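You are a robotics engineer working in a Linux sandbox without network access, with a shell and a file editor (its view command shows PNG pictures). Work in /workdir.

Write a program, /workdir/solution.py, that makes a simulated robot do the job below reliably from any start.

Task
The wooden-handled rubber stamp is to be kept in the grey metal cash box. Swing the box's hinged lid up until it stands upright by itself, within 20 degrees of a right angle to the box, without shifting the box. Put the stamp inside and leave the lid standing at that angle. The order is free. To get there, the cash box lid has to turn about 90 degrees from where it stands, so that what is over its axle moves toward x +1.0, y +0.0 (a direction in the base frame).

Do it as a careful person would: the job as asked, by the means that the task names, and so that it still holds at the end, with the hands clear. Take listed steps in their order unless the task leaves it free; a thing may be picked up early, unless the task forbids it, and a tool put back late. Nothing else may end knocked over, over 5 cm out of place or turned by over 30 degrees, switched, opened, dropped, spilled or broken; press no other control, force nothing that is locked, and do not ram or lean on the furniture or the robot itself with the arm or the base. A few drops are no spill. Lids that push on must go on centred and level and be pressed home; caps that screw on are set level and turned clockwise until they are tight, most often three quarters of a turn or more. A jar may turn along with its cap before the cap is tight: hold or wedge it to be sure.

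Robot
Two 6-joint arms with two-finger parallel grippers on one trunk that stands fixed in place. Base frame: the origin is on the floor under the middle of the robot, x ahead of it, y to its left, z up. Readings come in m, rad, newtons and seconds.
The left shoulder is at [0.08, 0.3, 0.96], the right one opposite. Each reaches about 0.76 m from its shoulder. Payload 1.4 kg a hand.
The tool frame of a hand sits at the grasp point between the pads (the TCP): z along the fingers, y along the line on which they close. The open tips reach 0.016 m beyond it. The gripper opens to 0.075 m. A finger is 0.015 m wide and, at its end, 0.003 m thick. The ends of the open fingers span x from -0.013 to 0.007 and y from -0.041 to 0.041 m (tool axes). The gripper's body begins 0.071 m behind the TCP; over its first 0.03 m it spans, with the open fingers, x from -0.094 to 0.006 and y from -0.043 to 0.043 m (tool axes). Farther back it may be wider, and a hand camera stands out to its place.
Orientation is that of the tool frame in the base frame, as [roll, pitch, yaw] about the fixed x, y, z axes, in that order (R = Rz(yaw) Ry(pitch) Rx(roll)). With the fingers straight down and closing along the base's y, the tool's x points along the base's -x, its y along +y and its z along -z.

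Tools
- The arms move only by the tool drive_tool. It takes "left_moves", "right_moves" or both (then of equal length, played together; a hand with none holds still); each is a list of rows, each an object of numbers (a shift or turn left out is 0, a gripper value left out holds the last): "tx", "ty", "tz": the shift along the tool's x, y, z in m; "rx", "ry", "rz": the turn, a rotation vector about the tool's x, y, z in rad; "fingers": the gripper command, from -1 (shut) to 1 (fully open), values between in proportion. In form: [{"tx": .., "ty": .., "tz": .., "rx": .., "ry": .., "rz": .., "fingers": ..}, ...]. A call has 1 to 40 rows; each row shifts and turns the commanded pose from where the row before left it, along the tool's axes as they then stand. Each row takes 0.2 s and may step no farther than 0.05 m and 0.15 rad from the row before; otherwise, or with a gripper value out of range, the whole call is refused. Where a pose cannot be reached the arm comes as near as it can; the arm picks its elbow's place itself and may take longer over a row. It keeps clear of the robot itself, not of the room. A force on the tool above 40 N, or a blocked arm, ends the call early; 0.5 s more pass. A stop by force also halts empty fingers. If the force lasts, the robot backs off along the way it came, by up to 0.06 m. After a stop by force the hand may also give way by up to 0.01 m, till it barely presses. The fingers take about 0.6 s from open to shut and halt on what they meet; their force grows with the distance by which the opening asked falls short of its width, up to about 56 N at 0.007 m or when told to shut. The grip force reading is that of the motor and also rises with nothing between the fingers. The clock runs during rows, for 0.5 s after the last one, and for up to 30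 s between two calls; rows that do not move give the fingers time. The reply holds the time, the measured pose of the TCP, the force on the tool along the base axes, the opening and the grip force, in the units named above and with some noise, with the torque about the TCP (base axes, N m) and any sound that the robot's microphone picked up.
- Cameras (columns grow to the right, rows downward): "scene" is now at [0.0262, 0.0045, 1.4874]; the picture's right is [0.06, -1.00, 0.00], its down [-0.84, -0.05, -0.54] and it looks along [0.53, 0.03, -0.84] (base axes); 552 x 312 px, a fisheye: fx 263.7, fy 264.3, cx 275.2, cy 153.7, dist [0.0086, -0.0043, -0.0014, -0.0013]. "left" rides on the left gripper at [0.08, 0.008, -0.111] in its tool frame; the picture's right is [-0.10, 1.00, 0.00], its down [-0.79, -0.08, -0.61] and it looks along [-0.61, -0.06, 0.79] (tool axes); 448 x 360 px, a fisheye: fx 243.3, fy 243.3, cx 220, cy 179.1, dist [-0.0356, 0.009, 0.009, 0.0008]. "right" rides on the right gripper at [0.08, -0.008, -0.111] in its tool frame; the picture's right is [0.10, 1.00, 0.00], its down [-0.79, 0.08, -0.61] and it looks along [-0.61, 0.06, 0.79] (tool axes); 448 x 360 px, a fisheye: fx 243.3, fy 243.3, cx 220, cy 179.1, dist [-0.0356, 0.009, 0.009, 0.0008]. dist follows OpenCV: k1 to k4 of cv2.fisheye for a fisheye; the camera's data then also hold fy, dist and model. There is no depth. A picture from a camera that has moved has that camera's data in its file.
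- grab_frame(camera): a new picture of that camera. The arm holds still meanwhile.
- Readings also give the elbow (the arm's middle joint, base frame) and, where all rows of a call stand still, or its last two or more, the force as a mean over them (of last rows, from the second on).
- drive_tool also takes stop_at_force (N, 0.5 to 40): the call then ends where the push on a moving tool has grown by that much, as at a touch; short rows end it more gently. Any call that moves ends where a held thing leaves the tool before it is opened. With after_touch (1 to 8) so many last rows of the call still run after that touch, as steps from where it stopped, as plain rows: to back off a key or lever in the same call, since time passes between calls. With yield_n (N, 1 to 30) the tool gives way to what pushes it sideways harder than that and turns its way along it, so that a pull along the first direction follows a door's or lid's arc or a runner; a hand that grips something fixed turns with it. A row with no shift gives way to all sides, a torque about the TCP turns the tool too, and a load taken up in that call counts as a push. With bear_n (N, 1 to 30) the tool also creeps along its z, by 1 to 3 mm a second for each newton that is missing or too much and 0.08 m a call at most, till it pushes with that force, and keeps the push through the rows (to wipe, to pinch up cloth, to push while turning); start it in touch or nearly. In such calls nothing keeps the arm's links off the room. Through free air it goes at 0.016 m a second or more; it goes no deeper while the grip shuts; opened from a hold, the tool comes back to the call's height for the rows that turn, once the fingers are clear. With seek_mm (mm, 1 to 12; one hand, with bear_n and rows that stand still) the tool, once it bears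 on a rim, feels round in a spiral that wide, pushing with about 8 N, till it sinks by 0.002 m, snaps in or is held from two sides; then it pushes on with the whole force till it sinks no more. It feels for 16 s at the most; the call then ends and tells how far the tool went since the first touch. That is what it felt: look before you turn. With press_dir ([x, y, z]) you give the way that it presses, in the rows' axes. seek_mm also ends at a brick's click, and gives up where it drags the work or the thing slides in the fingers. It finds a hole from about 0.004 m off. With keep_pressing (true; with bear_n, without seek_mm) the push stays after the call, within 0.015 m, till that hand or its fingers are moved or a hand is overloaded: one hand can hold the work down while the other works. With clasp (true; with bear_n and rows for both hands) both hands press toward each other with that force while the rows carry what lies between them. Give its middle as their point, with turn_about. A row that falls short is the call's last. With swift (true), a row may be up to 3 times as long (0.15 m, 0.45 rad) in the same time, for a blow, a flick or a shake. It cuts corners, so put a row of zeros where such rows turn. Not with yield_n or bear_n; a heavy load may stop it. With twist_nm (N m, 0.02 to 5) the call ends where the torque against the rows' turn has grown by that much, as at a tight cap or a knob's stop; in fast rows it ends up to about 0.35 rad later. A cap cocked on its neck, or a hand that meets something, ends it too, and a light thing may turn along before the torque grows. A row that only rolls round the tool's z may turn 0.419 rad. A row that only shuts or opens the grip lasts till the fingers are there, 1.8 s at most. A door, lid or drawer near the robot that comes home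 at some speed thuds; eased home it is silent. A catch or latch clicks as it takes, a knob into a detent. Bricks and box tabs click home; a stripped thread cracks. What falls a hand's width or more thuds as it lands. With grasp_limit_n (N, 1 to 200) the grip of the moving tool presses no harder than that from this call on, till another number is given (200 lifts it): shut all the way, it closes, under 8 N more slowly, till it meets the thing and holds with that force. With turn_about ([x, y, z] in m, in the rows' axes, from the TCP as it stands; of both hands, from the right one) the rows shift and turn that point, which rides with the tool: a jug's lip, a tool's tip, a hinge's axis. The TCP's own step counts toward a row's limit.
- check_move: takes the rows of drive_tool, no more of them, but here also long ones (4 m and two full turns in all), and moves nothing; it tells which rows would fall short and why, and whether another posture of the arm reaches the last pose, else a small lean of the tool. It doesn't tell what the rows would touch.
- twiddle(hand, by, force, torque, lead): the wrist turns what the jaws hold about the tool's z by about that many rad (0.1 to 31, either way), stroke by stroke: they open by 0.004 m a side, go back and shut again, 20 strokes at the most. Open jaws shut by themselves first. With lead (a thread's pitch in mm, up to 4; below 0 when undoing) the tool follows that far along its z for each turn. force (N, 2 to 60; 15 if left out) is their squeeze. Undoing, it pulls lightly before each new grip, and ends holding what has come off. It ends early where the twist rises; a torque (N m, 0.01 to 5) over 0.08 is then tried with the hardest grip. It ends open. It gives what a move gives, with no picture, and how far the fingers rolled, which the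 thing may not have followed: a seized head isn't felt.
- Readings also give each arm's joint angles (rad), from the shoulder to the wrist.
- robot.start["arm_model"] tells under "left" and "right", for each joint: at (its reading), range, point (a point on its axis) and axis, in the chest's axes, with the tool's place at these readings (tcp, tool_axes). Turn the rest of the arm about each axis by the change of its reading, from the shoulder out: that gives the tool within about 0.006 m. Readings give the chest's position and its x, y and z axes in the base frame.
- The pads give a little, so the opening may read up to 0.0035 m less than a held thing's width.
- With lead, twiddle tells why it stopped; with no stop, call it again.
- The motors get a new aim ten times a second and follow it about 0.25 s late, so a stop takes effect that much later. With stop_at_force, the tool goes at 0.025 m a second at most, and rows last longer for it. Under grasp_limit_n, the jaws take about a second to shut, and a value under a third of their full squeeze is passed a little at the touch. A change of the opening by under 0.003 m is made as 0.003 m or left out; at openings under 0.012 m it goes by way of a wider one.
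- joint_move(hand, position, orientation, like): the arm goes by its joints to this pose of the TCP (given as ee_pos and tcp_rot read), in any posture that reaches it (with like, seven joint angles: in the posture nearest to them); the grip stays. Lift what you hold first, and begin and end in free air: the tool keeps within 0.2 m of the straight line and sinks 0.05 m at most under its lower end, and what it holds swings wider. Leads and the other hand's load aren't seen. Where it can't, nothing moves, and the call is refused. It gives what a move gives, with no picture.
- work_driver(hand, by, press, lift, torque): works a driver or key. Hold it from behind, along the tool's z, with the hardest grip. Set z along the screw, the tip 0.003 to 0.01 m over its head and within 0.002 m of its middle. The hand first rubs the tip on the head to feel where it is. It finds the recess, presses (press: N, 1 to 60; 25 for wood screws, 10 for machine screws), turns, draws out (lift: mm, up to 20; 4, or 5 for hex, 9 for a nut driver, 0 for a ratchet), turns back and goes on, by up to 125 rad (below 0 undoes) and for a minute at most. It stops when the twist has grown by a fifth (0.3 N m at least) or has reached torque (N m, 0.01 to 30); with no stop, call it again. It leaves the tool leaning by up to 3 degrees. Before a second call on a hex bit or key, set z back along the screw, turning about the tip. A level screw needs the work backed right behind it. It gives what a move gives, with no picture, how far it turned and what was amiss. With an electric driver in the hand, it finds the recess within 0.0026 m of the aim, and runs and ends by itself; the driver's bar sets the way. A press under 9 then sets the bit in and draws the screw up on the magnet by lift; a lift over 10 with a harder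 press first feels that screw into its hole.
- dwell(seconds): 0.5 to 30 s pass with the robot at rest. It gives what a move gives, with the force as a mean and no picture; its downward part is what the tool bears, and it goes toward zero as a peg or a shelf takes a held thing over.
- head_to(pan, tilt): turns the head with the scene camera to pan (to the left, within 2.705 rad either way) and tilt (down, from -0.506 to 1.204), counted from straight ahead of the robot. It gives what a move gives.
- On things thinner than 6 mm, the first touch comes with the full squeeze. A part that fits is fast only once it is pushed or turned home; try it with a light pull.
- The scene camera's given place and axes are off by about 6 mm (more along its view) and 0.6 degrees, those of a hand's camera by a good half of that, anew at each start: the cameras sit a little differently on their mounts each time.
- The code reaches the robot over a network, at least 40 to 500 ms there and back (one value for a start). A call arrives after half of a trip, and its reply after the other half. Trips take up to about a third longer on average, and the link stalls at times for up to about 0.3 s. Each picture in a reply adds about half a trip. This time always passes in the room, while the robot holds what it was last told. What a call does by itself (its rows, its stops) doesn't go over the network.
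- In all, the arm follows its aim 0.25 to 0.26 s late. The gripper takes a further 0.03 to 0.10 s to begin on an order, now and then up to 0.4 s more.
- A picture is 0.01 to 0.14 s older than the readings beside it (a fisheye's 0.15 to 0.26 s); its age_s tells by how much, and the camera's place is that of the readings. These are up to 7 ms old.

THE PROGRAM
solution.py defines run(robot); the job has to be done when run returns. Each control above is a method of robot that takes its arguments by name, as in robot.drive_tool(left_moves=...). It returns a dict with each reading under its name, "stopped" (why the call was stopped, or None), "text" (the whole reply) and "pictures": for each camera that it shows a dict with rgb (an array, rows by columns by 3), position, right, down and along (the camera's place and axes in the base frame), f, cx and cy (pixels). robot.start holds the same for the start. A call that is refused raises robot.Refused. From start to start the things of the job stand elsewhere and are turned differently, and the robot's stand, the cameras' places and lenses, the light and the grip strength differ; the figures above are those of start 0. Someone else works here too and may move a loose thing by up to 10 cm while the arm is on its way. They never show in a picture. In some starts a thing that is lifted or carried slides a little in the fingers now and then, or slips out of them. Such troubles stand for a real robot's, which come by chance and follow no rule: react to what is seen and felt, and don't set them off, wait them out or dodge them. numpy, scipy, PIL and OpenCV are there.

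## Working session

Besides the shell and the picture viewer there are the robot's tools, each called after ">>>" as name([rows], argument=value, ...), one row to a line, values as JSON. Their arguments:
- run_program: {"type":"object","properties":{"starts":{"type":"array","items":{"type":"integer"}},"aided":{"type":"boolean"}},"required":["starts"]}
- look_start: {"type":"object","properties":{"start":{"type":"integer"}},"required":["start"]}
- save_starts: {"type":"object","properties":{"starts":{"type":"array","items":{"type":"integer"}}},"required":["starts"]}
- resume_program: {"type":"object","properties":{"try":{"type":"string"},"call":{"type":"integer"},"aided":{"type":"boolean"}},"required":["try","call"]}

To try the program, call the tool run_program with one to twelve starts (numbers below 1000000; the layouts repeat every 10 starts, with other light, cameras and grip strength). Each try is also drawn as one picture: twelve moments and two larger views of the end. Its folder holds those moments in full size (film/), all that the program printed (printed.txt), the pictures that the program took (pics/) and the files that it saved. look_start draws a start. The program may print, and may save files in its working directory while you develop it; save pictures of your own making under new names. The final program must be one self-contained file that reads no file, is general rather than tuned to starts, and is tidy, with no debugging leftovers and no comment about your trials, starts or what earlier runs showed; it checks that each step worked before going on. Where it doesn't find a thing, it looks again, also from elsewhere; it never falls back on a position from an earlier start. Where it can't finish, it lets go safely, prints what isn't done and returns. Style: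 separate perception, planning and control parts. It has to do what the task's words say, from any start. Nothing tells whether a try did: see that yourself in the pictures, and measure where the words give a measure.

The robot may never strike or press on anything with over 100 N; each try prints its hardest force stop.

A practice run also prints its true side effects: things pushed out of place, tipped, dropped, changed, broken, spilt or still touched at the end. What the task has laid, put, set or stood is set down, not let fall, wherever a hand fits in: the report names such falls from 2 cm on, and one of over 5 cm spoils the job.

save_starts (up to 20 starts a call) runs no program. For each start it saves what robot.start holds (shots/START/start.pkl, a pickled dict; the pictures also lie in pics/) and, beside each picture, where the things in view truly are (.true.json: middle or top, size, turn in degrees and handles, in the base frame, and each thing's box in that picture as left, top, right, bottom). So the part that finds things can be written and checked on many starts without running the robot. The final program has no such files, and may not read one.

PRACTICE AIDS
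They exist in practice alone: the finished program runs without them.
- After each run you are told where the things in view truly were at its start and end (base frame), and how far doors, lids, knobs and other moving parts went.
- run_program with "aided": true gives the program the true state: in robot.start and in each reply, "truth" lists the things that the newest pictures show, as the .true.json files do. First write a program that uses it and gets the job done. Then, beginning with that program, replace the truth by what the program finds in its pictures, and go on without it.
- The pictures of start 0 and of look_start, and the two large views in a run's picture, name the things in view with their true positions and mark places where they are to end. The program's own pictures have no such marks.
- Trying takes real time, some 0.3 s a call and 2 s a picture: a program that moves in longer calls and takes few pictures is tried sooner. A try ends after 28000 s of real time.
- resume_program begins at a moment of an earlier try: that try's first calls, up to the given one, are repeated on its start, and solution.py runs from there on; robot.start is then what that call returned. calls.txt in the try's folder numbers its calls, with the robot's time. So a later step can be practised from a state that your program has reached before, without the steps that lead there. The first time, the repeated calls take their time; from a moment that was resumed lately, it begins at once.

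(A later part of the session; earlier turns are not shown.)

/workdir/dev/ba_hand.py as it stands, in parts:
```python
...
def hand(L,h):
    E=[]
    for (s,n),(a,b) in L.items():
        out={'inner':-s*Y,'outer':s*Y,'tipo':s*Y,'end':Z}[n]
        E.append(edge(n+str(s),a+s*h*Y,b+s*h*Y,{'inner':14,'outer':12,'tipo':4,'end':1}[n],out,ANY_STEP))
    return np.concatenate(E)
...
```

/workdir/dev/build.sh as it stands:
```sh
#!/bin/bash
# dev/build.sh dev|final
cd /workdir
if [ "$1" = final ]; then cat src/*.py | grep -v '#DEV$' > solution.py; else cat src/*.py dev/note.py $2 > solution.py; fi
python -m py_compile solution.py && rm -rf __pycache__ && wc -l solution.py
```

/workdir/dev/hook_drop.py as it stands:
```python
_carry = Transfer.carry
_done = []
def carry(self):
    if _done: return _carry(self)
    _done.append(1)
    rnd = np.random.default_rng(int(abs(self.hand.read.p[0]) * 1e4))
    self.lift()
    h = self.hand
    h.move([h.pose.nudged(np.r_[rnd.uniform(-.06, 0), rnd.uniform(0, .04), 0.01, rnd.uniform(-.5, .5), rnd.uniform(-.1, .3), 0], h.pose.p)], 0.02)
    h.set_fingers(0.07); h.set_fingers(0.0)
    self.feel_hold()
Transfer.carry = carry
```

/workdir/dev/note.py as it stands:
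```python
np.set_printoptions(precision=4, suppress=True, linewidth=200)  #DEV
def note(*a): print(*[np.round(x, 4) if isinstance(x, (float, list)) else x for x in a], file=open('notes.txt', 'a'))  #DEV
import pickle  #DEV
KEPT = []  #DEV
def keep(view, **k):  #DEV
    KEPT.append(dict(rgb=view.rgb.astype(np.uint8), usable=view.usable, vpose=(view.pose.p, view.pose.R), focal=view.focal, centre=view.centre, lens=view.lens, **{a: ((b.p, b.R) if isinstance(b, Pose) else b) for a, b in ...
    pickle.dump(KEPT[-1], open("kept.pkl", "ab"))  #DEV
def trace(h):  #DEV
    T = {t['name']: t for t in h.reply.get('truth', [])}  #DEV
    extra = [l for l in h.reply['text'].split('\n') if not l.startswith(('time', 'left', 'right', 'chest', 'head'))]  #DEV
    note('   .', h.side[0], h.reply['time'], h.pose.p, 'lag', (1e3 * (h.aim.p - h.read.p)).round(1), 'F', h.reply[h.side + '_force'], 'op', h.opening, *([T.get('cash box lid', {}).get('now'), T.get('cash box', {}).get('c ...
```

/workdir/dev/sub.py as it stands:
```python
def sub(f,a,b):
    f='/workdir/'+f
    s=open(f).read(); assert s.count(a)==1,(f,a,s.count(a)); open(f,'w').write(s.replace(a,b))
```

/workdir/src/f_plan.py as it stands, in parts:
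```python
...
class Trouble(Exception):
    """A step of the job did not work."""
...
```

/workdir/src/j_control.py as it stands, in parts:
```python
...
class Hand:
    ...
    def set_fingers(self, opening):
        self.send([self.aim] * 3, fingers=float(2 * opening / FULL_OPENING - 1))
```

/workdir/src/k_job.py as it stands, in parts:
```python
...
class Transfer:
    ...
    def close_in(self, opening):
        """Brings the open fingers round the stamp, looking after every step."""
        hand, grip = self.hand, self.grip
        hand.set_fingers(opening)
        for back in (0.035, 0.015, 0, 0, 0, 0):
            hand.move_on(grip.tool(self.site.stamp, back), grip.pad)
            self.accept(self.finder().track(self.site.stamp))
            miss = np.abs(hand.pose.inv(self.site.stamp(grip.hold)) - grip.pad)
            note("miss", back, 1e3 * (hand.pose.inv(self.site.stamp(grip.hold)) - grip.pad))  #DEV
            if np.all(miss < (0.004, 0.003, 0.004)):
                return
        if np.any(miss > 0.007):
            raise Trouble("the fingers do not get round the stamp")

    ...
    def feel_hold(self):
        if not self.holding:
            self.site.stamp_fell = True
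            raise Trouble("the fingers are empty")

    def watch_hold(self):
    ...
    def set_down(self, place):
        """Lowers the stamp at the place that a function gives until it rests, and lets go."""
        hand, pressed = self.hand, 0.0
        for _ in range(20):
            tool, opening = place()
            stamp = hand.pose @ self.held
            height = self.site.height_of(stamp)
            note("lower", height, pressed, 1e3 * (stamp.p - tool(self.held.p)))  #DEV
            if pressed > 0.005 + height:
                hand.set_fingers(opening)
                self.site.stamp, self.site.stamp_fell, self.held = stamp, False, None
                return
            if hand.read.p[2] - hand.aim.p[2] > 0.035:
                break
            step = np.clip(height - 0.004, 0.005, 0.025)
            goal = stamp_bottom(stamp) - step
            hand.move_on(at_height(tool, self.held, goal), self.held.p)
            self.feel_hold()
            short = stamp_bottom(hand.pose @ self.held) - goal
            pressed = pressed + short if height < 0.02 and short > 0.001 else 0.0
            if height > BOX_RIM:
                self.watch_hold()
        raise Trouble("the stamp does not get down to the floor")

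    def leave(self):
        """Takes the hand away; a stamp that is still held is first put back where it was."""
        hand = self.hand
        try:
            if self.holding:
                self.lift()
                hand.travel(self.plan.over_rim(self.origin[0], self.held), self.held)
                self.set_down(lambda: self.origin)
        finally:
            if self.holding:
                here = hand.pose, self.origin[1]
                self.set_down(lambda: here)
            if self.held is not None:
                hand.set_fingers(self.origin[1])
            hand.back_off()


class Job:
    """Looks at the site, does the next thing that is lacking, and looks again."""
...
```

View /workdir/runs/016_start105/film.png

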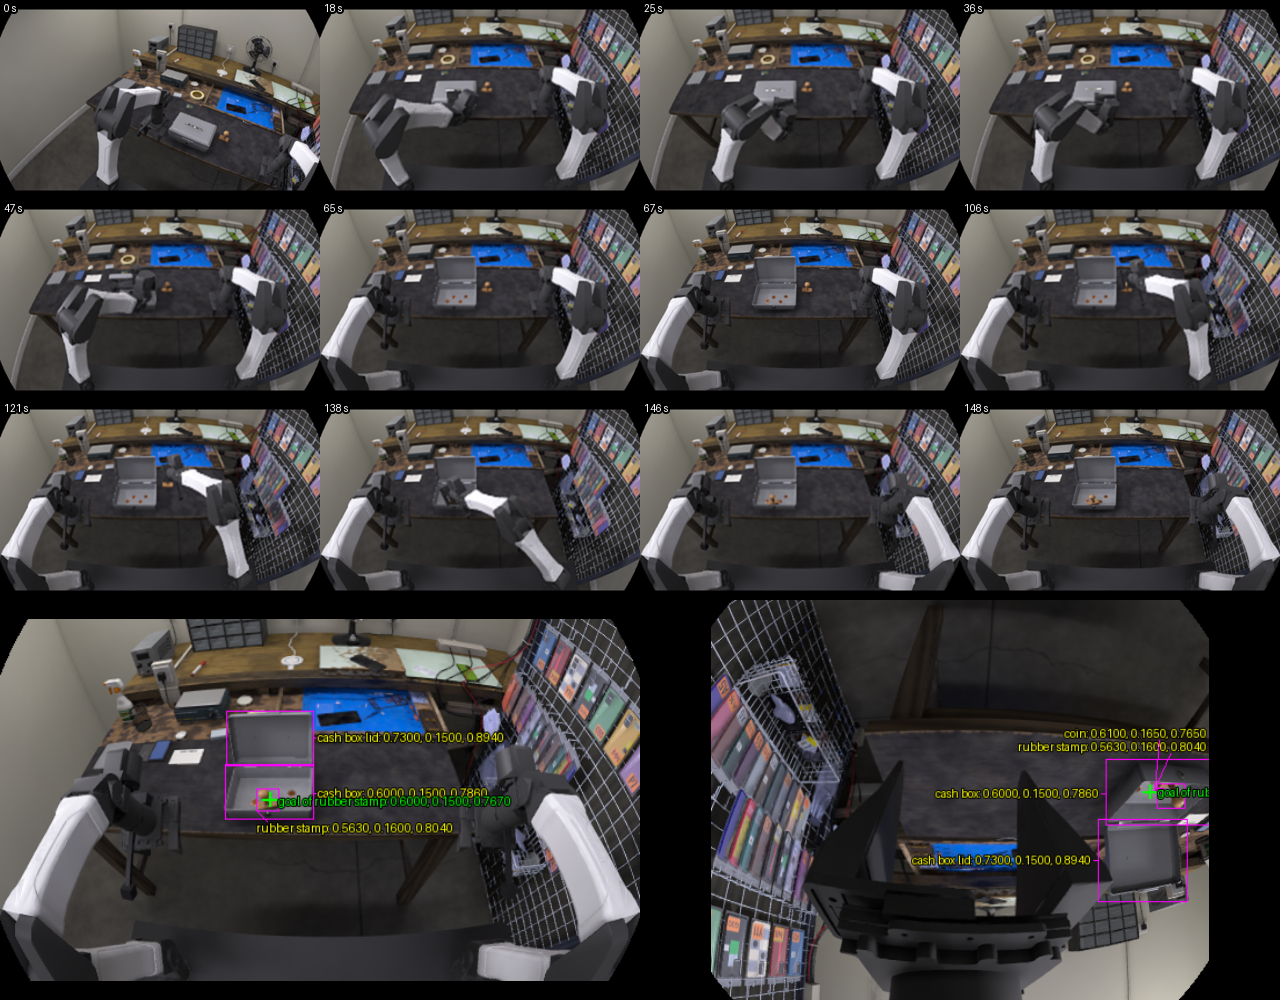

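```bash
cd /workdir && cp solution.py dev/final_016.py; cut -c1-110 runs/016_start101/calls.txt | awk '{print}' | sed -n 1,80p | cut -c1-70 | paste - - | head -40
```

```text
1 0.2 s grab_frame	2 0.8 s grab_frame
3 2.7 s head_to	4 4.1 s dwell
5 4.5 s grab_frame	6 20.6 s drive_tool
7 21.0 s grab_frame	8 26.2 s drive_tool
9 26.6 s grab_frame	10 29.4 s drive_tool
11 29.8 s grab_frame	12 32.6 s drive_tool
13 33.9 s drive_tool	14 35.3 s drive_tool
15 36.6 s drive_tool	16 37.9 s drive_tool
17 39.2 s drive_tool	18 40.6 s drive_tool
19 41.9 s drive_tool	20 43.2 s drive_tool
21 44.5 s drive_tool	22 46.3 s drive_tool
23 46.7 s grab_frame	24 50.4 s drive_tool
25 52.1 s drive_tool	26 53.9 s drive_tool
27 55.6 s drive_tool	28 57.3 s drive_tool
29 59.0 s drive_tool	30 60.8 s drive_tool
31 62.5 s drive_tool	32 64.2 s drive_tool
33 66.0 s drive_tool	34 67.5 s drive_tool
35 69.8 s drive_tool	36 77.7 s drive_tool
37 79.1 s head_to	38 80.5 s dwell
39 80.9 s grab_frame	40 107.4 s drive_tool
41 107.8 s grab_frame	42 123.0 s drive_tool
43 123.4 s grab_frame	44 127.3 s drive_tool
45 129.4 s drive_tool	46 129.8 s grab_frame
47 132.1 s drive_tool	48 132.5 s grab_frame
49 134.3 s drive_tool	50 134.7 s grab_frame
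51 136.4 s drive_tool	52 136.8 s grab_frame
53 138.4 s drive_tool	54 138.8 s grab_frame
55 140.5 s drive_tool	56 140.9 s grab_frame
57 142.9 s drive_tool	58 143.3 s grab_frame
59 146.8 s drive_tool	60 147.2 s grab_frame
61 153.0 s drive_tool	62 153.4 s grab_frame
63 157.9 s drive_tool	64 158.3 s grab_frame
65 161.1 s drive_tool	66 162.8 s drive_tool
67 164.1 s drive_tool	68 165.4 s drive_tool
69 167.1 s drive_tool	70 169.6 s drive_tool
71 175.4 s drive_tool	72 176.8 s head_to
73 178.2 s dwell	74 178.6 s grab_frame
```

```bash
cd /workdir && cp dev/hook_drop.py dev/hook_both.py && cat >> dev/hook_both.py <<'E'
_best = Job.best_transfer
_asked = []
def best(self):
    if _asked: return _best(self)
    _asked.append(1)
Job.best_transfer = best
E
dev/build.sh dev dev/hook_both.py
```

```text
1669 solution.py
```

>>> run_program(starts=[62,63,65,66,68,69], aided=true)

```text
start 62: the program ran to its end; ended at 351 s after 120 calls; force stops 0; side effects: none; picture: runs/017_start62/film.png
truly, at the start (base frame, m): cash box lid middle [0.498, 0.15, 0.836], turned to -0.0 degrees (shut 0.0, open 105.0); rubber stamp middle [0.549, -0.115, 0.799], turned -176.0 degrees; cash box middle [0.5, 0.15, 0.786], turned -90.0 degrees; phone main board middle [0.74, 0.26, 0.761], turned -78.0 degrees; job card middle [0.695, 0.5, 0.76], turned -90.0 degrees; screen cleaning sponge middle [0.8, 0.39, 0.77]
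truly, at the end (base frame, m): cash box lid middle [0.63, 0.15, 0.894], turned to 105.0 degrees (shut 0.0, open 105.0); rubber stamp middle [0.496, 0.111, 0.78], turned -179.0 degrees; cash box middle [0.5, 0.15, 0.786], turned -90.0 degrees; coin middle [0.48, 0.2, 0.765], turned -90.0 degrees; coin middle [0.475, 0.12, 0.765], turned -10.0 degrees
truly, parts that move: cash box lid turns from 0 (shut) to 105 (open) degrees: -0 at the start, -0 to 105 on the way, 105 at the end; tweezers leg turns from 0 (shut) to 5 (open) degrees: -0 at the start, -0 to -0 on the way, -0 at the end; holder clamp knob turns from 0 (shut) to 5400 (open) degrees: 0 at the start, 0 to 0 on the way, 0 at the end
Setback: the fingers are empty.
Setback: the left hand was stopped (stopped in row 9 (left hand): the held thing left the tool; the commanded pose is now the measured one).
Done: the stamp is in the box and the lid stands at 105 degrees.

start 63: the program ran to its end; ended at 331 s after 121 calls; force stops 0; side effects: none; picture: runs/017_start63/film.png
truly, at the start (base frame, m): cash box lid middle [0.598, 0.15, 0.836], turned to -0.0 degrees (shut 0.0, open 105.0); rubber stamp middle [0.711, -0.085, 0.799], turned 19.0 degrees; cash box middle [0.6, 0.15, 0.786], turned -90.0 degrees
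truly, at the end (base frame, m): cash box lid middle [0.731, 0.15, 0.894], turned to 105.0 degrees (shut 0.0, open 105.0); rubber stamp middle [0.561, 0.113, 0.78], turned 21.0 degrees; cash box middle [0.601, 0.15, 0.786], turned -90.0 degrees; coin middle [0.581, 0.2, 0.765], turned -90.0 degrees; coin middle [0.576, 0.12, 0.765], turned -10.0 degrees; coin middle [0.611, 0.165, 0.765], turned -50.0 degrees; coin middle [0.616, 0.09, 0.765], turned 30.0 degrees
truly, parts that move: cash box lid turns from 0 (shut) to 105 (open) degrees: -0 at the start, -0 to 105 on the way, 105 at the end; tweezers leg turns from 0 (shut) to 5 (open) degrees: -0 at the start, -0 to -0 on the way, -0 at the end; holder clamp knob turns from 0 (shut) to 5400 (open) degrees: 0 at the start, 0 to 0 on the way, 0 at the end
Setback: the fingers are empty.
Setback: the right hand was stopped (out of reach).
Done: the stamp is in the box and the lid stands at 105 degrees.

start 65: the program ran to its end; ended at 241 s after 98 calls; force stops 0; side effects: none; picture: runs/017_start65/film.png
truly, at the start (base frame, m): cash box lid middle [0.598, 0.15, 0.836], turned to -0.0 degrees (shut 0.0, open 105.0); rubber stamp middle [0.664, -0.042, 0.799], turned 86.0 degrees; cash box middle [0.6, 0.15, 0.786], turned -90.0 degrees
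truly, at the end (base frame, m): cash box lid middle [0.73, 0.15, 0.894], turned to 105.0 degrees (shut 0.0, open 105.0); rubber stamp middle [0.596, 0.099, 0.804], turned 76.0 degrees; cash box middle [0.6, 0.15, 0.786], turned -90.0 degrees; coin middle [0.58, 0.2, 0.765], turned -90.0 degrees; coin middle [0.575, 0.12, 0.765], turned -10.0 degrees; coin middle [0.61, 0.165, 0.765], turned -50.0 degrees
truly, parts that move: cash box lid turns from 0 (shut) to 105 (open) degrees: -0 at the start, -0 to 105 on the way, 105 at the end; tweezers leg turns from 0 (shut) to 5 (open) degrees: -0 at the start, -0 to -0 on the way, -0 at the end
Setback: the fingers are empty.
Done: the stamp is in the box and the lid stands at 105 degrees.

start 66: the program ran to its end; ended at 670 s after 200 calls; force stops 0; side effects: rubber stamp was let fall 4 cm into its place; picture: runs/017_start66/film.png
truly, at the start (base frame, m): cash box lid middle [0.548, 0.05, 0.836], turned to -0.0 degrees (shut 0.0, open 105.0); rubber stamp middle [0.71, -0.196, 0.799], turned -79.0 degrees; cash box middle [0.55, 0.05, 0.786], turned -90.0 degrees; job card middle [0.745, 0.4, 0.76], turned -90.0 degrees; phone main board middle [0.79, 0.16, 0.761], turned -78.0 degrees
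truly, at the end (base frame, m): cash box lid middle [0.68, 0.05, 0.894], turned to 105.0 degrees (shut 0.0, open 105.0); rubber stamp middle [0.651, -0.059, 0.782], turned 94.0 degrees; cash box middle [0.55, 0.05, 0.786], turned -90.0 degrees; coin middle [0.53, 0.1, 0.765], turned -90.0 degrees; coin middle [0.56, 0.065, 0.765], turned -50.0 degrees; coin middle [0.525, 0.02, 0.765], turned -10.0 degrees
truly, parts that move: cash box lid turns from 0 (shut) to 105 (open) degrees: -0 at the start, -0 to 105 on the way, 105 at the end; tweezers leg turns from 0 (shut) to 5 (open) degrees: -0 at the start, -0 to -0 on the way, -0 at the end; holder jaw slides from 0 (shut) to 45 (open) mm: 0 at the start, 0 to 0 on the way, 0 at the end; holder clamp knob turns from 0 (shut) to 5400 (open) degrees: 0 at the start, 0 to 0 on the way, 0 at the end; heating plate knob turns from 0 (shut) to 120 (open) degrees: 0 at the start, 0 to 0 on the way, 0 at the end
Setback: the fingers are empty.
Setback: the left hand does not see the stamp.
Setback: neither hand can take the stamp into the box.
Setback: the left hand does not see the stamp.
Setback: neither hand can take the stamp into the box.
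Setback: the left hand does not see the stamp.
Setback: neither hand can take the stamp into the box.
Setback: the left hand does not see the stamp.
Setback: neither hand can take the stamp into the box.
Setback: the left hand does not see the stamp.
Not done: the stamp is not in the box; the stamp fell and was not set down.

start 68: the program ran to its end; ended at 241 s after 98 calls; force stops 0; side effects: none; picture: runs/017_start68/film.png
truly, at the start (base frame, m): cash box lid middle [0.548, 0.05, 0.836], turned to -0.0 degrees (shut 0.0, open 105.0); rubber stamp middle [0.601, -0.148, 0.799], turned 138.0 degrees; cash box middle [0.55, 0.05, 0.786], turned -90.0 degrees; job card middle [0.745, 0.4, 0.76], turned -90.0 degrees; phone main board middle [0.79, 0.16, 0.761], turned -78.0 degrees
truly, at the end (base frame, m): cash box lid middle [0.68, 0.05, 0.894], turned to 105.0 degrees (shut 0.0, open 105.0); rubber stamp middle [0.549, 0.005, 0.78], turned 160.0 degrees; cash box middle [0.55, 0.05, 0.786], turned -90.0 degrees; coin middle [0.53, 0.1, 0.765], turned -90.0 degrees; coin middle [0.56, 0.065, 0.765], turned -50.0 degrees; coin middle [0.525, 0.02, 0.765], turned -10.0 degrees
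truly, parts that move: cash box lid turns from 0 (shut) to 105 (open) degrees: -0 at the start, -0 to 105 on the way, 105 at the end; tweezers leg turns from 0 (shut) to 5 (open) degrees: -0 at the start, -0 to -0 on the way, -0 at the end
Setback: the fingers are empty.
Done: the stamp is in the box and the lid stands at 105 degrees.

start 69: the program ran to its end; ended at 351 s after 102 calls; force stops 0; side effects: stamp was dropped, not set down; rubber stamp was let fall 6 cm into its place; picture: runs/017_start69/film.png
truly, at the start (base frame, m): cash box lid middle [0.548, 0.1, 0.836], turned to -0.0 degrees (shut 0.0, open 105.0); rubber stamp middle [0.679, -0.085, 0.799], turned -78.0 degrees; cash box middle [0.55, 0.1, 0.786], turned -90.0 degrees; job card middle [0.745, 0.45, 0.76], turned -90.0 degrees; phone main board middle [0.79, 0.21, 0.761], turned -78.0 degrees
truly, at the end (base frame, m): cash box lid middle [0.68, 0.1, 0.894], turned to 105.0 degrees (shut 0.0, open 105.0); rubber stamp middle [0.726, -0.045, 0.776], turned -58.0 degrees; cash box middle [0.55, 0.1, 0.786], turned -90.0 degrees; coin middle [0.53, 0.15, 0.765], turned -90.0 degrees; coin middle [0.56, 0.115, 0.765], turned -50.0 degrees; coin middle [0.525, 0.07, 0.765], turned -10.0 degrees; coin middle [0.565, 0.04, 0.765], turned 30.0 degrees
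truly, parts that move: cash box lid turns from 0 (shut) to 105 (open) degrees: -0 at the start, -0 to 105 on the way, 105 at the end; tweezers leg turns from 0 (shut) to 5 (open) degrees: -0 at the start, -0 to -0 on the way, -0 at the end
Setback: the fingers are empty.
Setback: neither hand can take the stamp into the box.
Setback: neither hand can take the stamp into the box.
Setback: neither hand can take the stamp into the box.
Setback: neither hand can take the stamp into the box.
Not done: the stamp is not in the box; the stamp fell and was not set down.
```

```bash
cd /workdir && cp dev/final_016.py solution.py; for s in 62 63; do echo == $s; awk '/TROUBLE the fingers/{f=1} f' runs/017_start$s/notes.txt | grep -v -E "^(fit supports|box parts|locate|mount)" | cut -c1-190 | head -48; done; for s in 66 69; do echo == $s; awk '/TROUBLE the fingers/{f=1} f' runs/017_start$s/notes.txt | grep -E "^(stamp|search|costs|   \.)" | cut -c1-190 | head -10; done
```

```text
== 62
TROUBLE the fingers are empty
route 0.03 (0, 0, 0) (0, 0, 0) 14
   . r 171.4 [ 0.2996 -0.3206  0.9887] lag [ 0.4  0.6 -1.2] F [3.4 0.2 0.4] op 0.0671 105.0 [0.5   0.15  0.786] -90.0 [ 0.471 -0.189  0.776] -159.0 89
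box [0.5023 0.1514 0.7672] 0.4504 105.0
search [0.5466 0.574  0.5986 0.8042] [33.7271 13.5901  9.9173  8.0747 29.2372]
stamp [ 0.4578 -0.1504  0.7867] [-0.0321 -0.9976 -0.0612] coins [ 0.0138 -0.0605  0.0094  0.0134 -0.0199  0.0489 -0.0254 -0.0302]
costs [4.1932 4.6301]
route 0.03 (0, 0, 0) (0, 0, 0) 11
   . l 204.4 [0.4206 0.3024 0.9653] lag [ 0.5 -1.7 -8.1] F [-1.9 -0.4 -0.2] op 0.0749 105.0 [0.5   0.15  0.786] -90.0 [ 0.471 -0.189  0.776] -159.0 89
grip [0.    0.    0.061] 45 [-0.002  0.     0.01 ] 0.067
route 0.03 (0, 0, 0) (0, 0, 0) 19
   . l 215.5 [ 0.4667 -0.1543  0.8646] lag [ -6.5  -5.8 -13.5] F [-4.1  4.5  1. ] op 0.0749 105.0 [0.5   0.15  0.786] -90.0 [ 0.471 -0.189  0.776] -159.0 89
search [0.921  0.9211] [15.0806  6.701 ]
accept [ 0.4507 -0.1578  0.7828] -0.0071
   . l 220.9 [ 0.4675 -0.1552  0.8578] lag [ -7.3  -4.9 -13.8] F [-4.8  5.   0.4] op 0.0671 105.0 [0.5   0.15  0.786] -90.0 [ 0.471 -0.189  0.776] -159.0 89
   . l 223.1 [ 0.4597 -0.1866  0.8136] lag [ -7.9  -2.7 -13.5] F [-4.1  4.   1.2] op 0.0671 105.0 [0.5   0.15  0.786] -90.0 [ 0.471 -0.189  0.776] -159.0 89
track 0.9554 [-0.3358 -1.0469 -0.6196] [-0.5046  0.0966 -0.0556]
accept [ 0.4504 -0.1589  0.7828] 0.001
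miss 0.035 [ 1.5341 -0.6358 34.1124]
   . l 224.8 [ 0.4663 -0.2003  0.8027] lag [ -9.6  -0.6 -16. ] F [-4.6  6.4  1. ] op 0.0671 105.0 [0.5   0.15  0.786] -90.0 [ 0.471 -0.189  0.776] -159.0 89
track 0.9735 [-0.4795 -0.3725 -0.0292] [-0.4383  0.0398 -0.0231]
accept [ 0.45   -0.1592  0.7829] 0.0006
miss 0.015 [ 3.9261 -1.6375 15.0099]
   . l 226.2 [ 0.4694 -0.2093  0.7891] lag [-10.5   0.5 -15.1] F [-5.8  6.9  2.2] op 0.0671 105.0 [0.5   0.15  0.786] -90.0 [ 0.471 -0.189  0.776] -159.0 89
track 0.9793 [ 0.2133 -0.8811  0.0379] [-0.1814 -0.1651 -0.0142]
accept [ 0.4502 -0.1601  0.7828] 0.0002
miss 0 [-0.3378 -0.5442 -0.9511]
   . l 228.2 [ 0.4693 -0.2095  0.7894] lag [-10.4   0.7 -15.2] F [-3.4  4.   1.5] op 0.0296 105.0 [0.5   0.15  0.786] -90.0 [ 0.471 -0.189  0.776] -158.0 89
slid? 0.9662 0.98 [-0.0955  0.5345 -0.3227] [0.4035 0.2294 0.8843]
   . l 231.6 [ 0.4742 -0.2085  0.8624] lag [0. 0. 0.] F [ 0.1  1.  -2.1] op 0.0 105.0 [0.5   0.15  0.786] -90.0 [ 0.494 -0.254  0.776] -169.0 89 stopped in row 9 (left hand): the held thing 
   . l 233.1 [ 0.4739 -0.2084  0.8607] lag [ 0.3 -0.1  1.7] F [-3.3  1.4 -1.5] op 0.0673 105.0 [0.5   0.15  0.786] -90.0 [ 0.494 -0.253  0.776] -169.0 89
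   . l 235.1 [ 0.4659 -0.1966  0.9166] lag [ 1.8  1.1 13.1] F [ 1.6 -2.2 -1. ] op 0.0673 105.0 [0.5   0.15  0.786] -90.0 [ 0.494 -0.253  0.776] -169.0 89
TROUBLE the left hand was stopped (stopped in row 9 (left hand): the held thing left the tool; the commanded pose is now the measured one)
route 0.03 (0, 0, 0) (0, 0, 0) 27
   . l 241.4 [0.3024 0.3184 0.9865] lag [-2.4  1.6  0.8] F [ 2.6 -0.8  1.9] op 0.0673 105.0 [0.5   0.15  0.786] -90.0 [ 0.494 -0.253  0.776] -169.0 89
box [0.5026 0.1514 0.7669] 0.4256 105.0
search [0.5585 0.6132 0.5551 0.8178] [37.6204 13.754   8.3289  9.7042 37.8518]
stamp [ 0.4882 -0.2123  0.7873] [-0.0426 -0.9962 -0.0761] coins [ 0.0137 -0.0605  0.0094  0.0135 -0.0187  0.048  -0.0254 -0.0312]
costs [   inf 5.0703]
   . r 274.0 [ 0.2977 -0.3204  0.9881] lag [ 1.9 -0.2  0.6] F [-1.3 -0.7 -0.5] op 0.0749 105.0 [0.5   0.15  0.786] -90.0 [ 0.494 -0.253  0.776] -169.0 89
route 0.03 (0, 0, 0) (0, 0, 0) 15
   . r 277.9 [ 0.4194 -0.002   0.9573] lag [ 4.3  2.8 -0.5] F [-4.  -1.8 -1.2] op 0.0749 105.0 [0.5   0.15  0.786] -90.0 [ 0.494 -0.253  0.776] -169.0 89
grip [0.023 0.    0.01 ] 40 [-0.002  0.     0.01 ] 0.0565
route 0.03 (0, 0, 0) (0, 0, 0) 14
   . r 294.3 [ 0.4225 -0.2402  0.8544] lag [ 0.8 -0.6  3.4] F [ 3.4  1.3 -0.9] op 0.0749 105.0 [0.5   0.15  0.786] -90.0 [ 0.458 -0.293  0.776] -169.0 89
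search [0.6861 0.8735] [15.0812 15.1982]
accept [ 0.447  -0.2517  0.7835] -0.0014
grip [0.023 0.    0.01 ] 35 [-0.002  0.     0.01 ] 0.0565
== 63
TROUBLE the fingers are empty
route 0.03 (0, 0, 0) (0, 0, 0) 22
   . r 172.4 [ 0.2976 -0.3192  0.9664] lag [ 2.4 -0.7  0. ] F [2.3 1.  0.7] op 0.067 105.0 [0.601 0.15  0.786] -90.0 [ 0.677 -0.024  0.776] 25.0 89
box [0.5949 0.1448 0.7468] 0.4471 105.0
search [0.7714] [16.0472]
stamp [ 0.6835 -0.0664  0.7626] [-0.0103 -0.9989  0.0459] coins [ 0.0072  0.0155  0.0121 -0.063  -0.0233  0.0489 -0.0274 -0.0314]
costs [   inf 4.9069]
   . r 192.3 [ 0.297  -0.3193  0.9653] lag [0.6 0.1 1.1] F [-0.3  0.7  0.8] op 0.075 105.0 [0.601 0.15  0.786] -90.0 [ 0.677 -0.024  0.776] 25.0 89
route 0.03 (0, 0, 0) (0, 0, 0) 19
   . r 197.5 [ 0.5134 -0.0081  0.9364] lag [2.6 2.3 0.4] F [0.6 0.3 1.2] op 0.075 105.0 [0.601 0.15  0.786] -90.0 [ 0.677 -0.024  0.776] 25.0 89
grip [-0.023  0.     0.01 ] 40 [-0.002  0.     0.01 ] 0.0565
route 0.03 (0, 0, 0) (0, 0, 0) 7
   . r 206.1 [ 0.6113 -0.0922  0.8333] lag [5.8 3.8 2.3] F [-6.4 -2.6  0. ] op 0.075 105.0 [0.601 0.15  0.786] -90.0 [ 0.677 -0.024  0.776] 25.0 89
search [0.8787] [14.7759]
accept [ 0.6875 -0.0739  0.7627] -0.0018
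   . r 210.6 [ 0.6125 -0.0917  0.8325] lag [4.6 3.3 1.3] F [-4.3 -1.4  0.7] op 0.056 105.0 [0.601 0.15  0.786] -90.0 [ 0.677 -0.024  0.776] 25.0 89
   . r 213.0 [ 0.6347 -0.0874  0.7963] lag [5.3 2.3 1.1] F [-6.8 -2.6  0.3] op 0.056 105.0 [0.601 0.15  0.786] -90.0 [ 0.677 -0.024  0.776] 25.0 89
track 0.8906 [ 0.8279 -1.1223 -0.4252] [-0.7588  1.346  -1.9851]
accept [ 0.6864 -0.0758  0.7636] 0.0011
miss 0.035 [ 0.6368 -1.4415 34.0567]
   . r 215.5 [ 0.6476 -0.0834  0.7836] lag [ 3.4  2.2 -0.2] F [-8.9 -2.8  1.1] op 0.056 105.0 [0.601 0.15  0.786] -90.0 [ 0.677 -0.024  0.776] 25.0 89
track 0.8946 [0.0646 0.2611 0.0498] [ 0.5144 -1.2621  1.0578]
accept [ 0.6875 -0.0751  0.7629] -0.0008
miss 0.015 [ 1.8644  0.5008 15.9103]
   . r 218.2 [ 0.6561 -0.0796  0.77  ] lag [ 2.5  3.  -0.7] F [-9.7 -3.4  1.2] op 0.056 105.0 [0.601 0.15  0.786] -90.0 [ 0.677 -0.024  0.776] 25.0 89
track 0.7841 [ 0.3033  1.4669 -0.7333] [ 0.0566 -7.9127  0.1013]
accept [ 0.6876 -0.0736  0.7669] 0.0015
miss 0 [0.5911 2.2092 1.3932]
   . r 220.9 [ 0.6562 -0.0797  0.7717] lag [ 2.4  3.1 -1. ] F [1.3 0.  1.3] op 0.0161 105.0 [0.601 0.15  0.786] -90.0 [ 0.678 -0.027  0.777] 25.0 88
slid? 0.846 0.924 [0.7696 0.1577 2.0215] [ 2.4809 14.5701  2.9535]
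   . r 224.5 [ 0.6511 -0.0821  0.8322] lag [ 5.1  2.4 14.3] F [-3.1 -0.7 -1.2] op 0.0161 105.0 [0.601 0.15  0.786] -90.0 [ 0.672 -0.03   0.835] 25.0 87
slid? 0.8701 0.9271 [1.3887 0.1248 1.6697] [1.5782 8.3958 1.1129]
spot 3.2368 [ 0.0055 -0.0504  0.0234] 0.0465
route 0.017 (0.025, 0, 0) (0, 0.05, 0) 25
   . r 232.6 [0.567  0.0804 0.8421] lag [2.  5.8 4.3] F [-11.6  -9.1  -1.8] op 0.0165 105.0 [0.601 0.15  0.786] -90.0 [0.585 0.118 0.809] 7.0 101
slid? 0.1931 0.9292 [  1.5462 -10.1601 -38.3018] [-31.8168  47.4589 -13.876 ]
SLID [ 7.5355 -3.3452 18.9064] [-0.7481 -0.6359 -0.1894]
spot 13.0058 [-0.0177 -0.0811  0.0411] 0.0565
   . r 239.0 [0.5511 0.0692 0.8754] lag [ 2.5  4.6 22.3] F [-0.5 -1.3 -2.6] op 0.0164 105.0 [0.601 0.15  0.786] -90.0 [0.565 0.108 0.844] 9.0 101
lower 0.0521 0.0 [-1.2922  0.5572 52.4765]
   . r 241.1 [0.5483 0.067  0.8519] lag [ 6.5  6.2 20.5] F [ 7.1  5.9 -0.4] op 0.0164 105.0 [0.601 0.15  0.786] -90.0 [0.56  0.107 0.82 ] 9.0 101
lower 0.0284 0.0 [-4.2498 -1.4874 28.8406]
   . r 243.1 [0.5544 0.0704 0.8466] lag [4.7 4.3 1. ] F [0.9 1.  1.7] op 0.0164 105.0 [0.601 0.15  0.786] -90.0 [0.567 0.112 0.816] 11.0 100
lower 0.024 0.0 [ 2.7833  2.6421 24.1349]
   . r 244.9 [0.5528 0.0691 0.8239] lag [3.5 2.9 3.6] F [3.3 3.2 1.6] op 0.0164 105.0 [0.601 0.15  0.786] -90.0 [0.565 0.111 0.794] 11.0 100
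lower 0.0013 0.0 [1.1916 1.3945 1.4349]
   . r 246.3 [0.5558 0.0712 0.8234] lag [-0.7 -0.6 -1. ] F [4.6 4.3 1.6] op 0.0164 105.0 [0.601 0.15  0.786] -90.0 [0.569 0.114 0.794] 12.0 100
lower 0.0015 0.0052 [4.8287 4.044  1.3658]
== 66
   . r 156.2 [ 0.2998 -0.3208  0.9807] lag [0.3 0.7 2.4] F [2.1 1.3 1.4] op 0.067 105.0 [0.55  0.05  0.786] -90.0 [ 0.651 -0.059  0.782] 94.0 108
search [0.5902] [39.7282]
search [0.5942] [35.79]
search [0.6074] [33.4504]
   . l 192.4 [0.4748 0.2066 0.9496] lag [ 6.6 -0.8  3.8] F [-3.3  1.9 -1.7] op 0.0751 105.0 [0.55  0.05  0.786] -90.0 [ 0.651 -0.059  0.782] 94.0 108
   . l 197.2 [0.5015 0.119  0.9615] lag [ 0.6 -3.   1.9] F [-4.5  2.4 -1.3] op 0.0751 105.0 [0.55  0.05  0.786] -90.0 [ 0.651 -0.059  0.782] 94.0 108
search [0.6625] [25.5511]
   . l 202.7 [0.4789 0.3155 0.9551] lag [1.4 0.3 8.3] F [ 3.7 -0.1  0.5] op 0.0751 105.0 [0.55  0.05  0.786] -90.0 [ 0.651 -0.059  0.782] 94.0 108
search [0.689  0.5737] [18.9473 10.9238]
   . l 210.5 [0.6369 0.2984 0.9608] lag [ 3.6 -1.2  2.6] F [-3.1 -0.6 -0.2] op 0.0751 105.0 [0.55  0.05  0.786] -90.0 [ 0.651 -0.059  0.782] 94.0 108
== 69
   . r 171.3 [ 0.3001 -0.3205  0.9858] lag [-0.   0.6 -1. ] F [2.  0.8 2. ] op 0.0672 105.0 [0.55  0.1   0.786] -90.0 [ 0.726 -0.045  0.776] -58.0 89
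search [0.608  0.8119 0.812 ] [25.2615  6.2691  9.7093]
stamp [ 0.6982 -0.0599  0.7814] [-0.0151 -0.9997 -0.0175] coins [ 0.0093  0.0137  0.0133 -0.0623 -0.0202  0.0491 -0.026  -0.0311]
costs [inf inf]
   . r 192.8 [ 0.2994 -0.3213  0.9852] lag [0.7 0.8 0.6] F [1.7 1.6 1. ] op 0.0749 105.0 [0.55  0.1   0.786] -90.0 [ 0.726 -0.045  0.776] -58.0 89
   . r 197.1 [ 0.4731 -0.0476  0.9514] lag [4.8 3.2 3.2] F [-4.  -1.8 -1.8] op 0.0749 105.0 [0.55  0.1   0.786] -90.0 [ 0.726 -0.045  0.776] -58.0 89
   . r 202.8 [0.495  0.044  0.9641] lag [2.1 1.8 0.5] F [-4.9 -4.9 -2.5] op 0.0749 105.0 [0.55  0.1   0.786] -90.0 [ 0.726 -0.045  0.776] -58.0 89
search [0.8958 0.8959] [13.1832  8.0614]
   . r 211.8 [ 0.2988 -0.3203  0.9836] lag [1.3 0.4 1. ] F [1.7 0.4 2. ] op 0.0749 105.0 [0.55  0.1   0.786] -90.0 [ 0.726 -0.045  0.776] -58.0 89
costs [inf inf]
```

```bash
cd /workdir && awk '/ r 246.3/{f=1} f' runs/017_start63/notes.txt | grep -v -E "^(fit supports|box parts|locate|mount)" | cut -c1-420 | head -20; awk '/ r 294.3/{f=1} f' runs/017_start62/notes.txt | grep -E "^(   \.|SLID|spot|stamp)" | cut -c1-170
```

```text
   . r 246.3 [0.5558 0.0712 0.8234] lag [-0.7 -0.6 -1. ] F [4.6 4.3 1.6] op 0.0164 105.0 [0.601 0.15  0.786] -90.0 [0.569 0.114 0.794] 12.0 100
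lower 0.0015 0.0052 [4.8287 4.044  1.3658]
   . r 247.6 [0.5543 0.0702 0.8228] lag [-4.1 -3.6 -5.2] F [4.9 4.  2.5] op 0.0164 105.0 [0.601 0.15  0.786] -90.0 [0.569 0.114 0.794] 13.0 100
lower 0.0016 0.0103 [3.9411 3.5125 1.2104]
   . r 249.8 [0.5548 0.0715 0.8237] lag [0. 0. 0.] F [-0.3  0.6 -0.6] op 0.0564 105.0 [0.601 0.15  0.786] -90.0 [0.561 0.113 0.78 ] 21.0 89
   . r 252.2 [0.545  0.0633 0.8663] lag [ 9.8  8.2 25.7] F [-0.7 -1.2 -1.4] op 0.0564 105.0 [0.601 0.15  0.786] -90.0 [0.561 0.113 0.78 ] 21.0 89
slid? 0.0001 0.6659 [  0.3043   4.277  -47.8893] [20.35    6.9568 -1.1121]
route 0.017 (0.025, 0, 0) (0, 0, 0) 9
   . r 258.1 [ 0.6456 -0.0878  0.8855] lag [8.5 7.4 6.7] F [-2.6  0.   0.5] op 0.0564 105.0 [0.601 0.15  0.786] -90.0 [0.561 0.113 0.78 ] 21.0 89
lower 0.0687 0.0 [ -8.3934  -7.5259 115.5076]
   . r 260.0 [ 0.656  -0.0816  0.8584] lag [ 8.1  9.4 10.5] F [-12.4  -4.4  -2. ] op 0.0564 105.0 [0.601 0.15  0.786] -90.0 [0.561 0.113 0.78 ] 21.0 89
slid? 0.0232 0.3493 [-4.1123 14.1133 64.3299] [ 37.5014 -34.6058   7.4606]
lower 0.0398 0.0 [ 0.2282 -1.8771 87.1861]
   . r 263.7 [ 0.6559 -0.0805  0.8314] lag [ 8.  10.2 12.6] F [5.5 1.4 1.1] op 0.0564 105.0 [0.601 0.15  0.786] -90.0 [0.561 0.113 0.78 ] 21.0 89
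lower 0.0126 0.0 [-0.1674 -0.8829 60.    ]
   . r 265.3 [ 0.6551 -0.0798  0.8214] lag [ 9.  10.4 14. ] F [3.2 0.6 0.3] op 0.0564 105.0 [0.601 0.15  0.786] -90.0 [0.561 0.113 0.78 ] 21.0 89
lower 0.0024 0.0 [-1.0831 -0.1809 49.9182]
   . r 266.7 [ 0.6562 -0.0789  0.8214] lag [9.  9.6 9. ] F [-9.6 -2.9  1. ] op 0.0564 105.0 [0.601 0.15  0.786] -90.0 [0.561 0.113 0.78 ] 21.0 89
lower 0.0026 0.0052 [ 0.2145  0.7902 50.0411]
   . r 268.1 [ 0.6557 -0.0791  0.8143] lag [ 9.3  9.  11.1] F [4.5 1.4 1.2] op 0.0564 105.0 [0.601 0.15  0.786] -90.0 [0.561 0.113 0.78 ] 21.0 89
   . r 294.3 [ 0.4225 -0.2402  0.8544] lag [ 0.8 -0.6  3.4] F [ 3.4  1.3 -0.9] op 0.0749 105.0 [0.5   0.15  0.786] -90.0 [ 0.458 -0.293  0.776] -169.0 89
   . r 306.7 [ 0.3846 -0.273   0.858 ] lag [ 1.1 -2.3  1.1] F [ 2.3  0.3 -1.9] op 0.0749 105.0 [0.5   0.15  0.786] -90.0 [ 0.458 -0.293  0.776] -169.0 89
   . r 310.4 [ 0.3845 -0.2732  0.8596] lag [ 1.2 -2.1  1.2] F [ 1.6  0.7 -0.6] op 0.0559 105.0 [0.5   0.15  0.786] -90.0 [ 0.458 -0.293  0.776] -169.0 89
   . r 312.4 [ 0.4001 -0.2721  0.8218] lag [ 1.4 -1.6 -1.5] F [-0.2 -0.8  1.8] op 0.0559 105.0 [0.5   0.15  0.786] -90.0 [ 0.458 -0.293  0.776] -169.0 89
   . r 314.0 [ 0.4072 -0.2673  0.8018] lag [ 5.7 -1.  -0.3] F [-3.7 -1.1  1.5] op 0.0559 105.0 [0.5   0.15  0.786] -90.0 [ 0.458 -0.293  0.776] -169.0 89
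   . r 315.6 [ 0.421  -0.2656  0.7922] lag [ 4.9 -0.   0.3] F [-4.  -1.1  1.8] op 0.0559 105.0 [0.5   0.15  0.786] -90.0 [ 0.458 -0.293  0.776] -169.0 89
   . r 317.5 [ 0.4241 -0.2658  0.7925] lag [ 1.8  0.2 -1.5] F [-2.3 -1.1  1.8] op 0.0161 105.0 [0.5   0.15  0.786] -90.0 [ 0.459 -0.293  0.776] -169.0 91
SLID [-2.3691  1.163  13.6718] [-0.0048 -0.9991  0.042 ]
   . r 320.2 [ 0.4161 -0.2659  0.8598] lag [8.  0.1 7.9] F [ 0.8  0.  -2.5] op 0.0161 105.0 [0.5   0.15  0.786] -90.0 [ 0.451 -0.293  0.842] -169.0 91
spot 3.1742 [-0.0119  0.003   0.0197] 0.0565
   . r 327.7 [0.455  0.1421 0.8689] lag [ 3.  -0.2 -1.5] F [-4.5 -6.7 -1. ] op 0.0161 105.0 [0.5   0.15  0.786] -90.0 [0.484 0.117 0.846] -176.0 96
SLID [-1.4888  2.1452 13.915 ] [ 0.0432 -0.998  -0.0462]
spot 1.4214 [-0.0074 -0.0026  0.0248] 0.0565
   . r 332.2 [0.4606 0.1369 0.8672] lag [ 4.9 -0.8  3.8] F [-2.1 -1.3 -1. ] op 0.0161 105.0 [0.5   0.15  0.786] -90.0 [0.486 0.109 0.846] -178.0 96
   . r 333.8 [0.463  0.1371 0.8505] lag [ 4.6 -1.7 -4.4] F [0.9 1.3 0.5] op 0.0161 105.0 [0.5   0.15  0.786] -90.0 [0.489 0.11  0.83 ] -178.0 97
   . r 336.0 [0.4634 0.1366 0.8273] lag [ 3.7 -2.  -6.7] F [0.4 0.6 1.2] op 0.0161 105.0 [0.5   0.15  0.786] -90.0 [0.49  0.109 0.807] -178.0 97
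   . r 337.4 [0.4627 0.1361 0.8053] lag [ 3.5 -1.9 -6.6] F [-0.3 -0.2  0.5] op 0.0161 105.0 [0.5   0.15  0.786] -90.0 [0.489 0.108 0.785] -178.0 97
   . r 338.4 [0.4646 0.1375 0.8021] lag [ 1.5 -3.1 -9. ] F [0.6 1.  1. ] op 0.0161 105.0 [0.5   0.15  0.786] -90.0 [0.491 0.109 0.782] -178.0 97
   . r 339.4 [0.4689 0.1394 0.8013] lag [ -5.   -6.3 -14.1] F [4.5 5.9 2. ] op 0.0161 105.0 [0.5   0.15  0.786] -90.0 [0.496 0.11  0.782] -179.0 97
   . r 340.8 [0.4664 0.137  0.7987] lag [ -2.5  -3.9 -11.5] F [-0.2  0.7  1.5] op 0.0562 105.0 [0.5   0.15  0.786] -90.0 [0.496 0.111 0.78 ] -179.0 89
   . r 343.0 [0.4519 0.1308 0.8569] lag [ 2.4  4.1 12.6] F [ 0.1 -1.2 -2.4] op 0.0562 105.0 [0.5   0.15  0.786] -90.0 [0.496 0.111 0.78 ] -179.0 89
   . r 348.4 [ 0.3005 -0.3203  0.9885] lag [-0.5  0.3 -1.6] F [2.2 0.5 1.2] op 0.0562 105.0 [0.5   0.15  0.786] -90.0 [0.496 0.111 0.78 ] -179.0 89
stamp [0.4924 0.1526 0.7897] [ 0.0584 -0.9972 -0.0462] coins [ 0.0137 -0.0605  0.0094  0.0135 -0.0187  0.048  -0.0254 -0.0312]
```

```bash
cd /workdir && cat > /tmp/e.py <<'E'
exec(open('dev/sub.py').read())
sub('src/k_job.py','''                hand.set_fingers(opening)
                self.site.stamp, self.site.stamp_fell, self.held = stamp, False, None
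''','''                self.site.stamp, self.site.stamp_fell, self.held = stamp, False, None
                hand.set_fingers(opening)
''')
sub('src/k_job.py','''            self.site.stamp_fell = True
            raise Trouble("the fingers are empty")
''','''            raise Trouble("the fingers are empty")
''')
sub('src/k_job.py','''            if self.held is not None:
                hand.set_fingers(self.origin[1])
''','''            if self.held is not None:
                self.site.stamp_fell = True
                hand.set_fingers(self.origin[1])
''')
E
python /tmp/e.py; dev/build.sh final
```

```text
1616 solution.py
```

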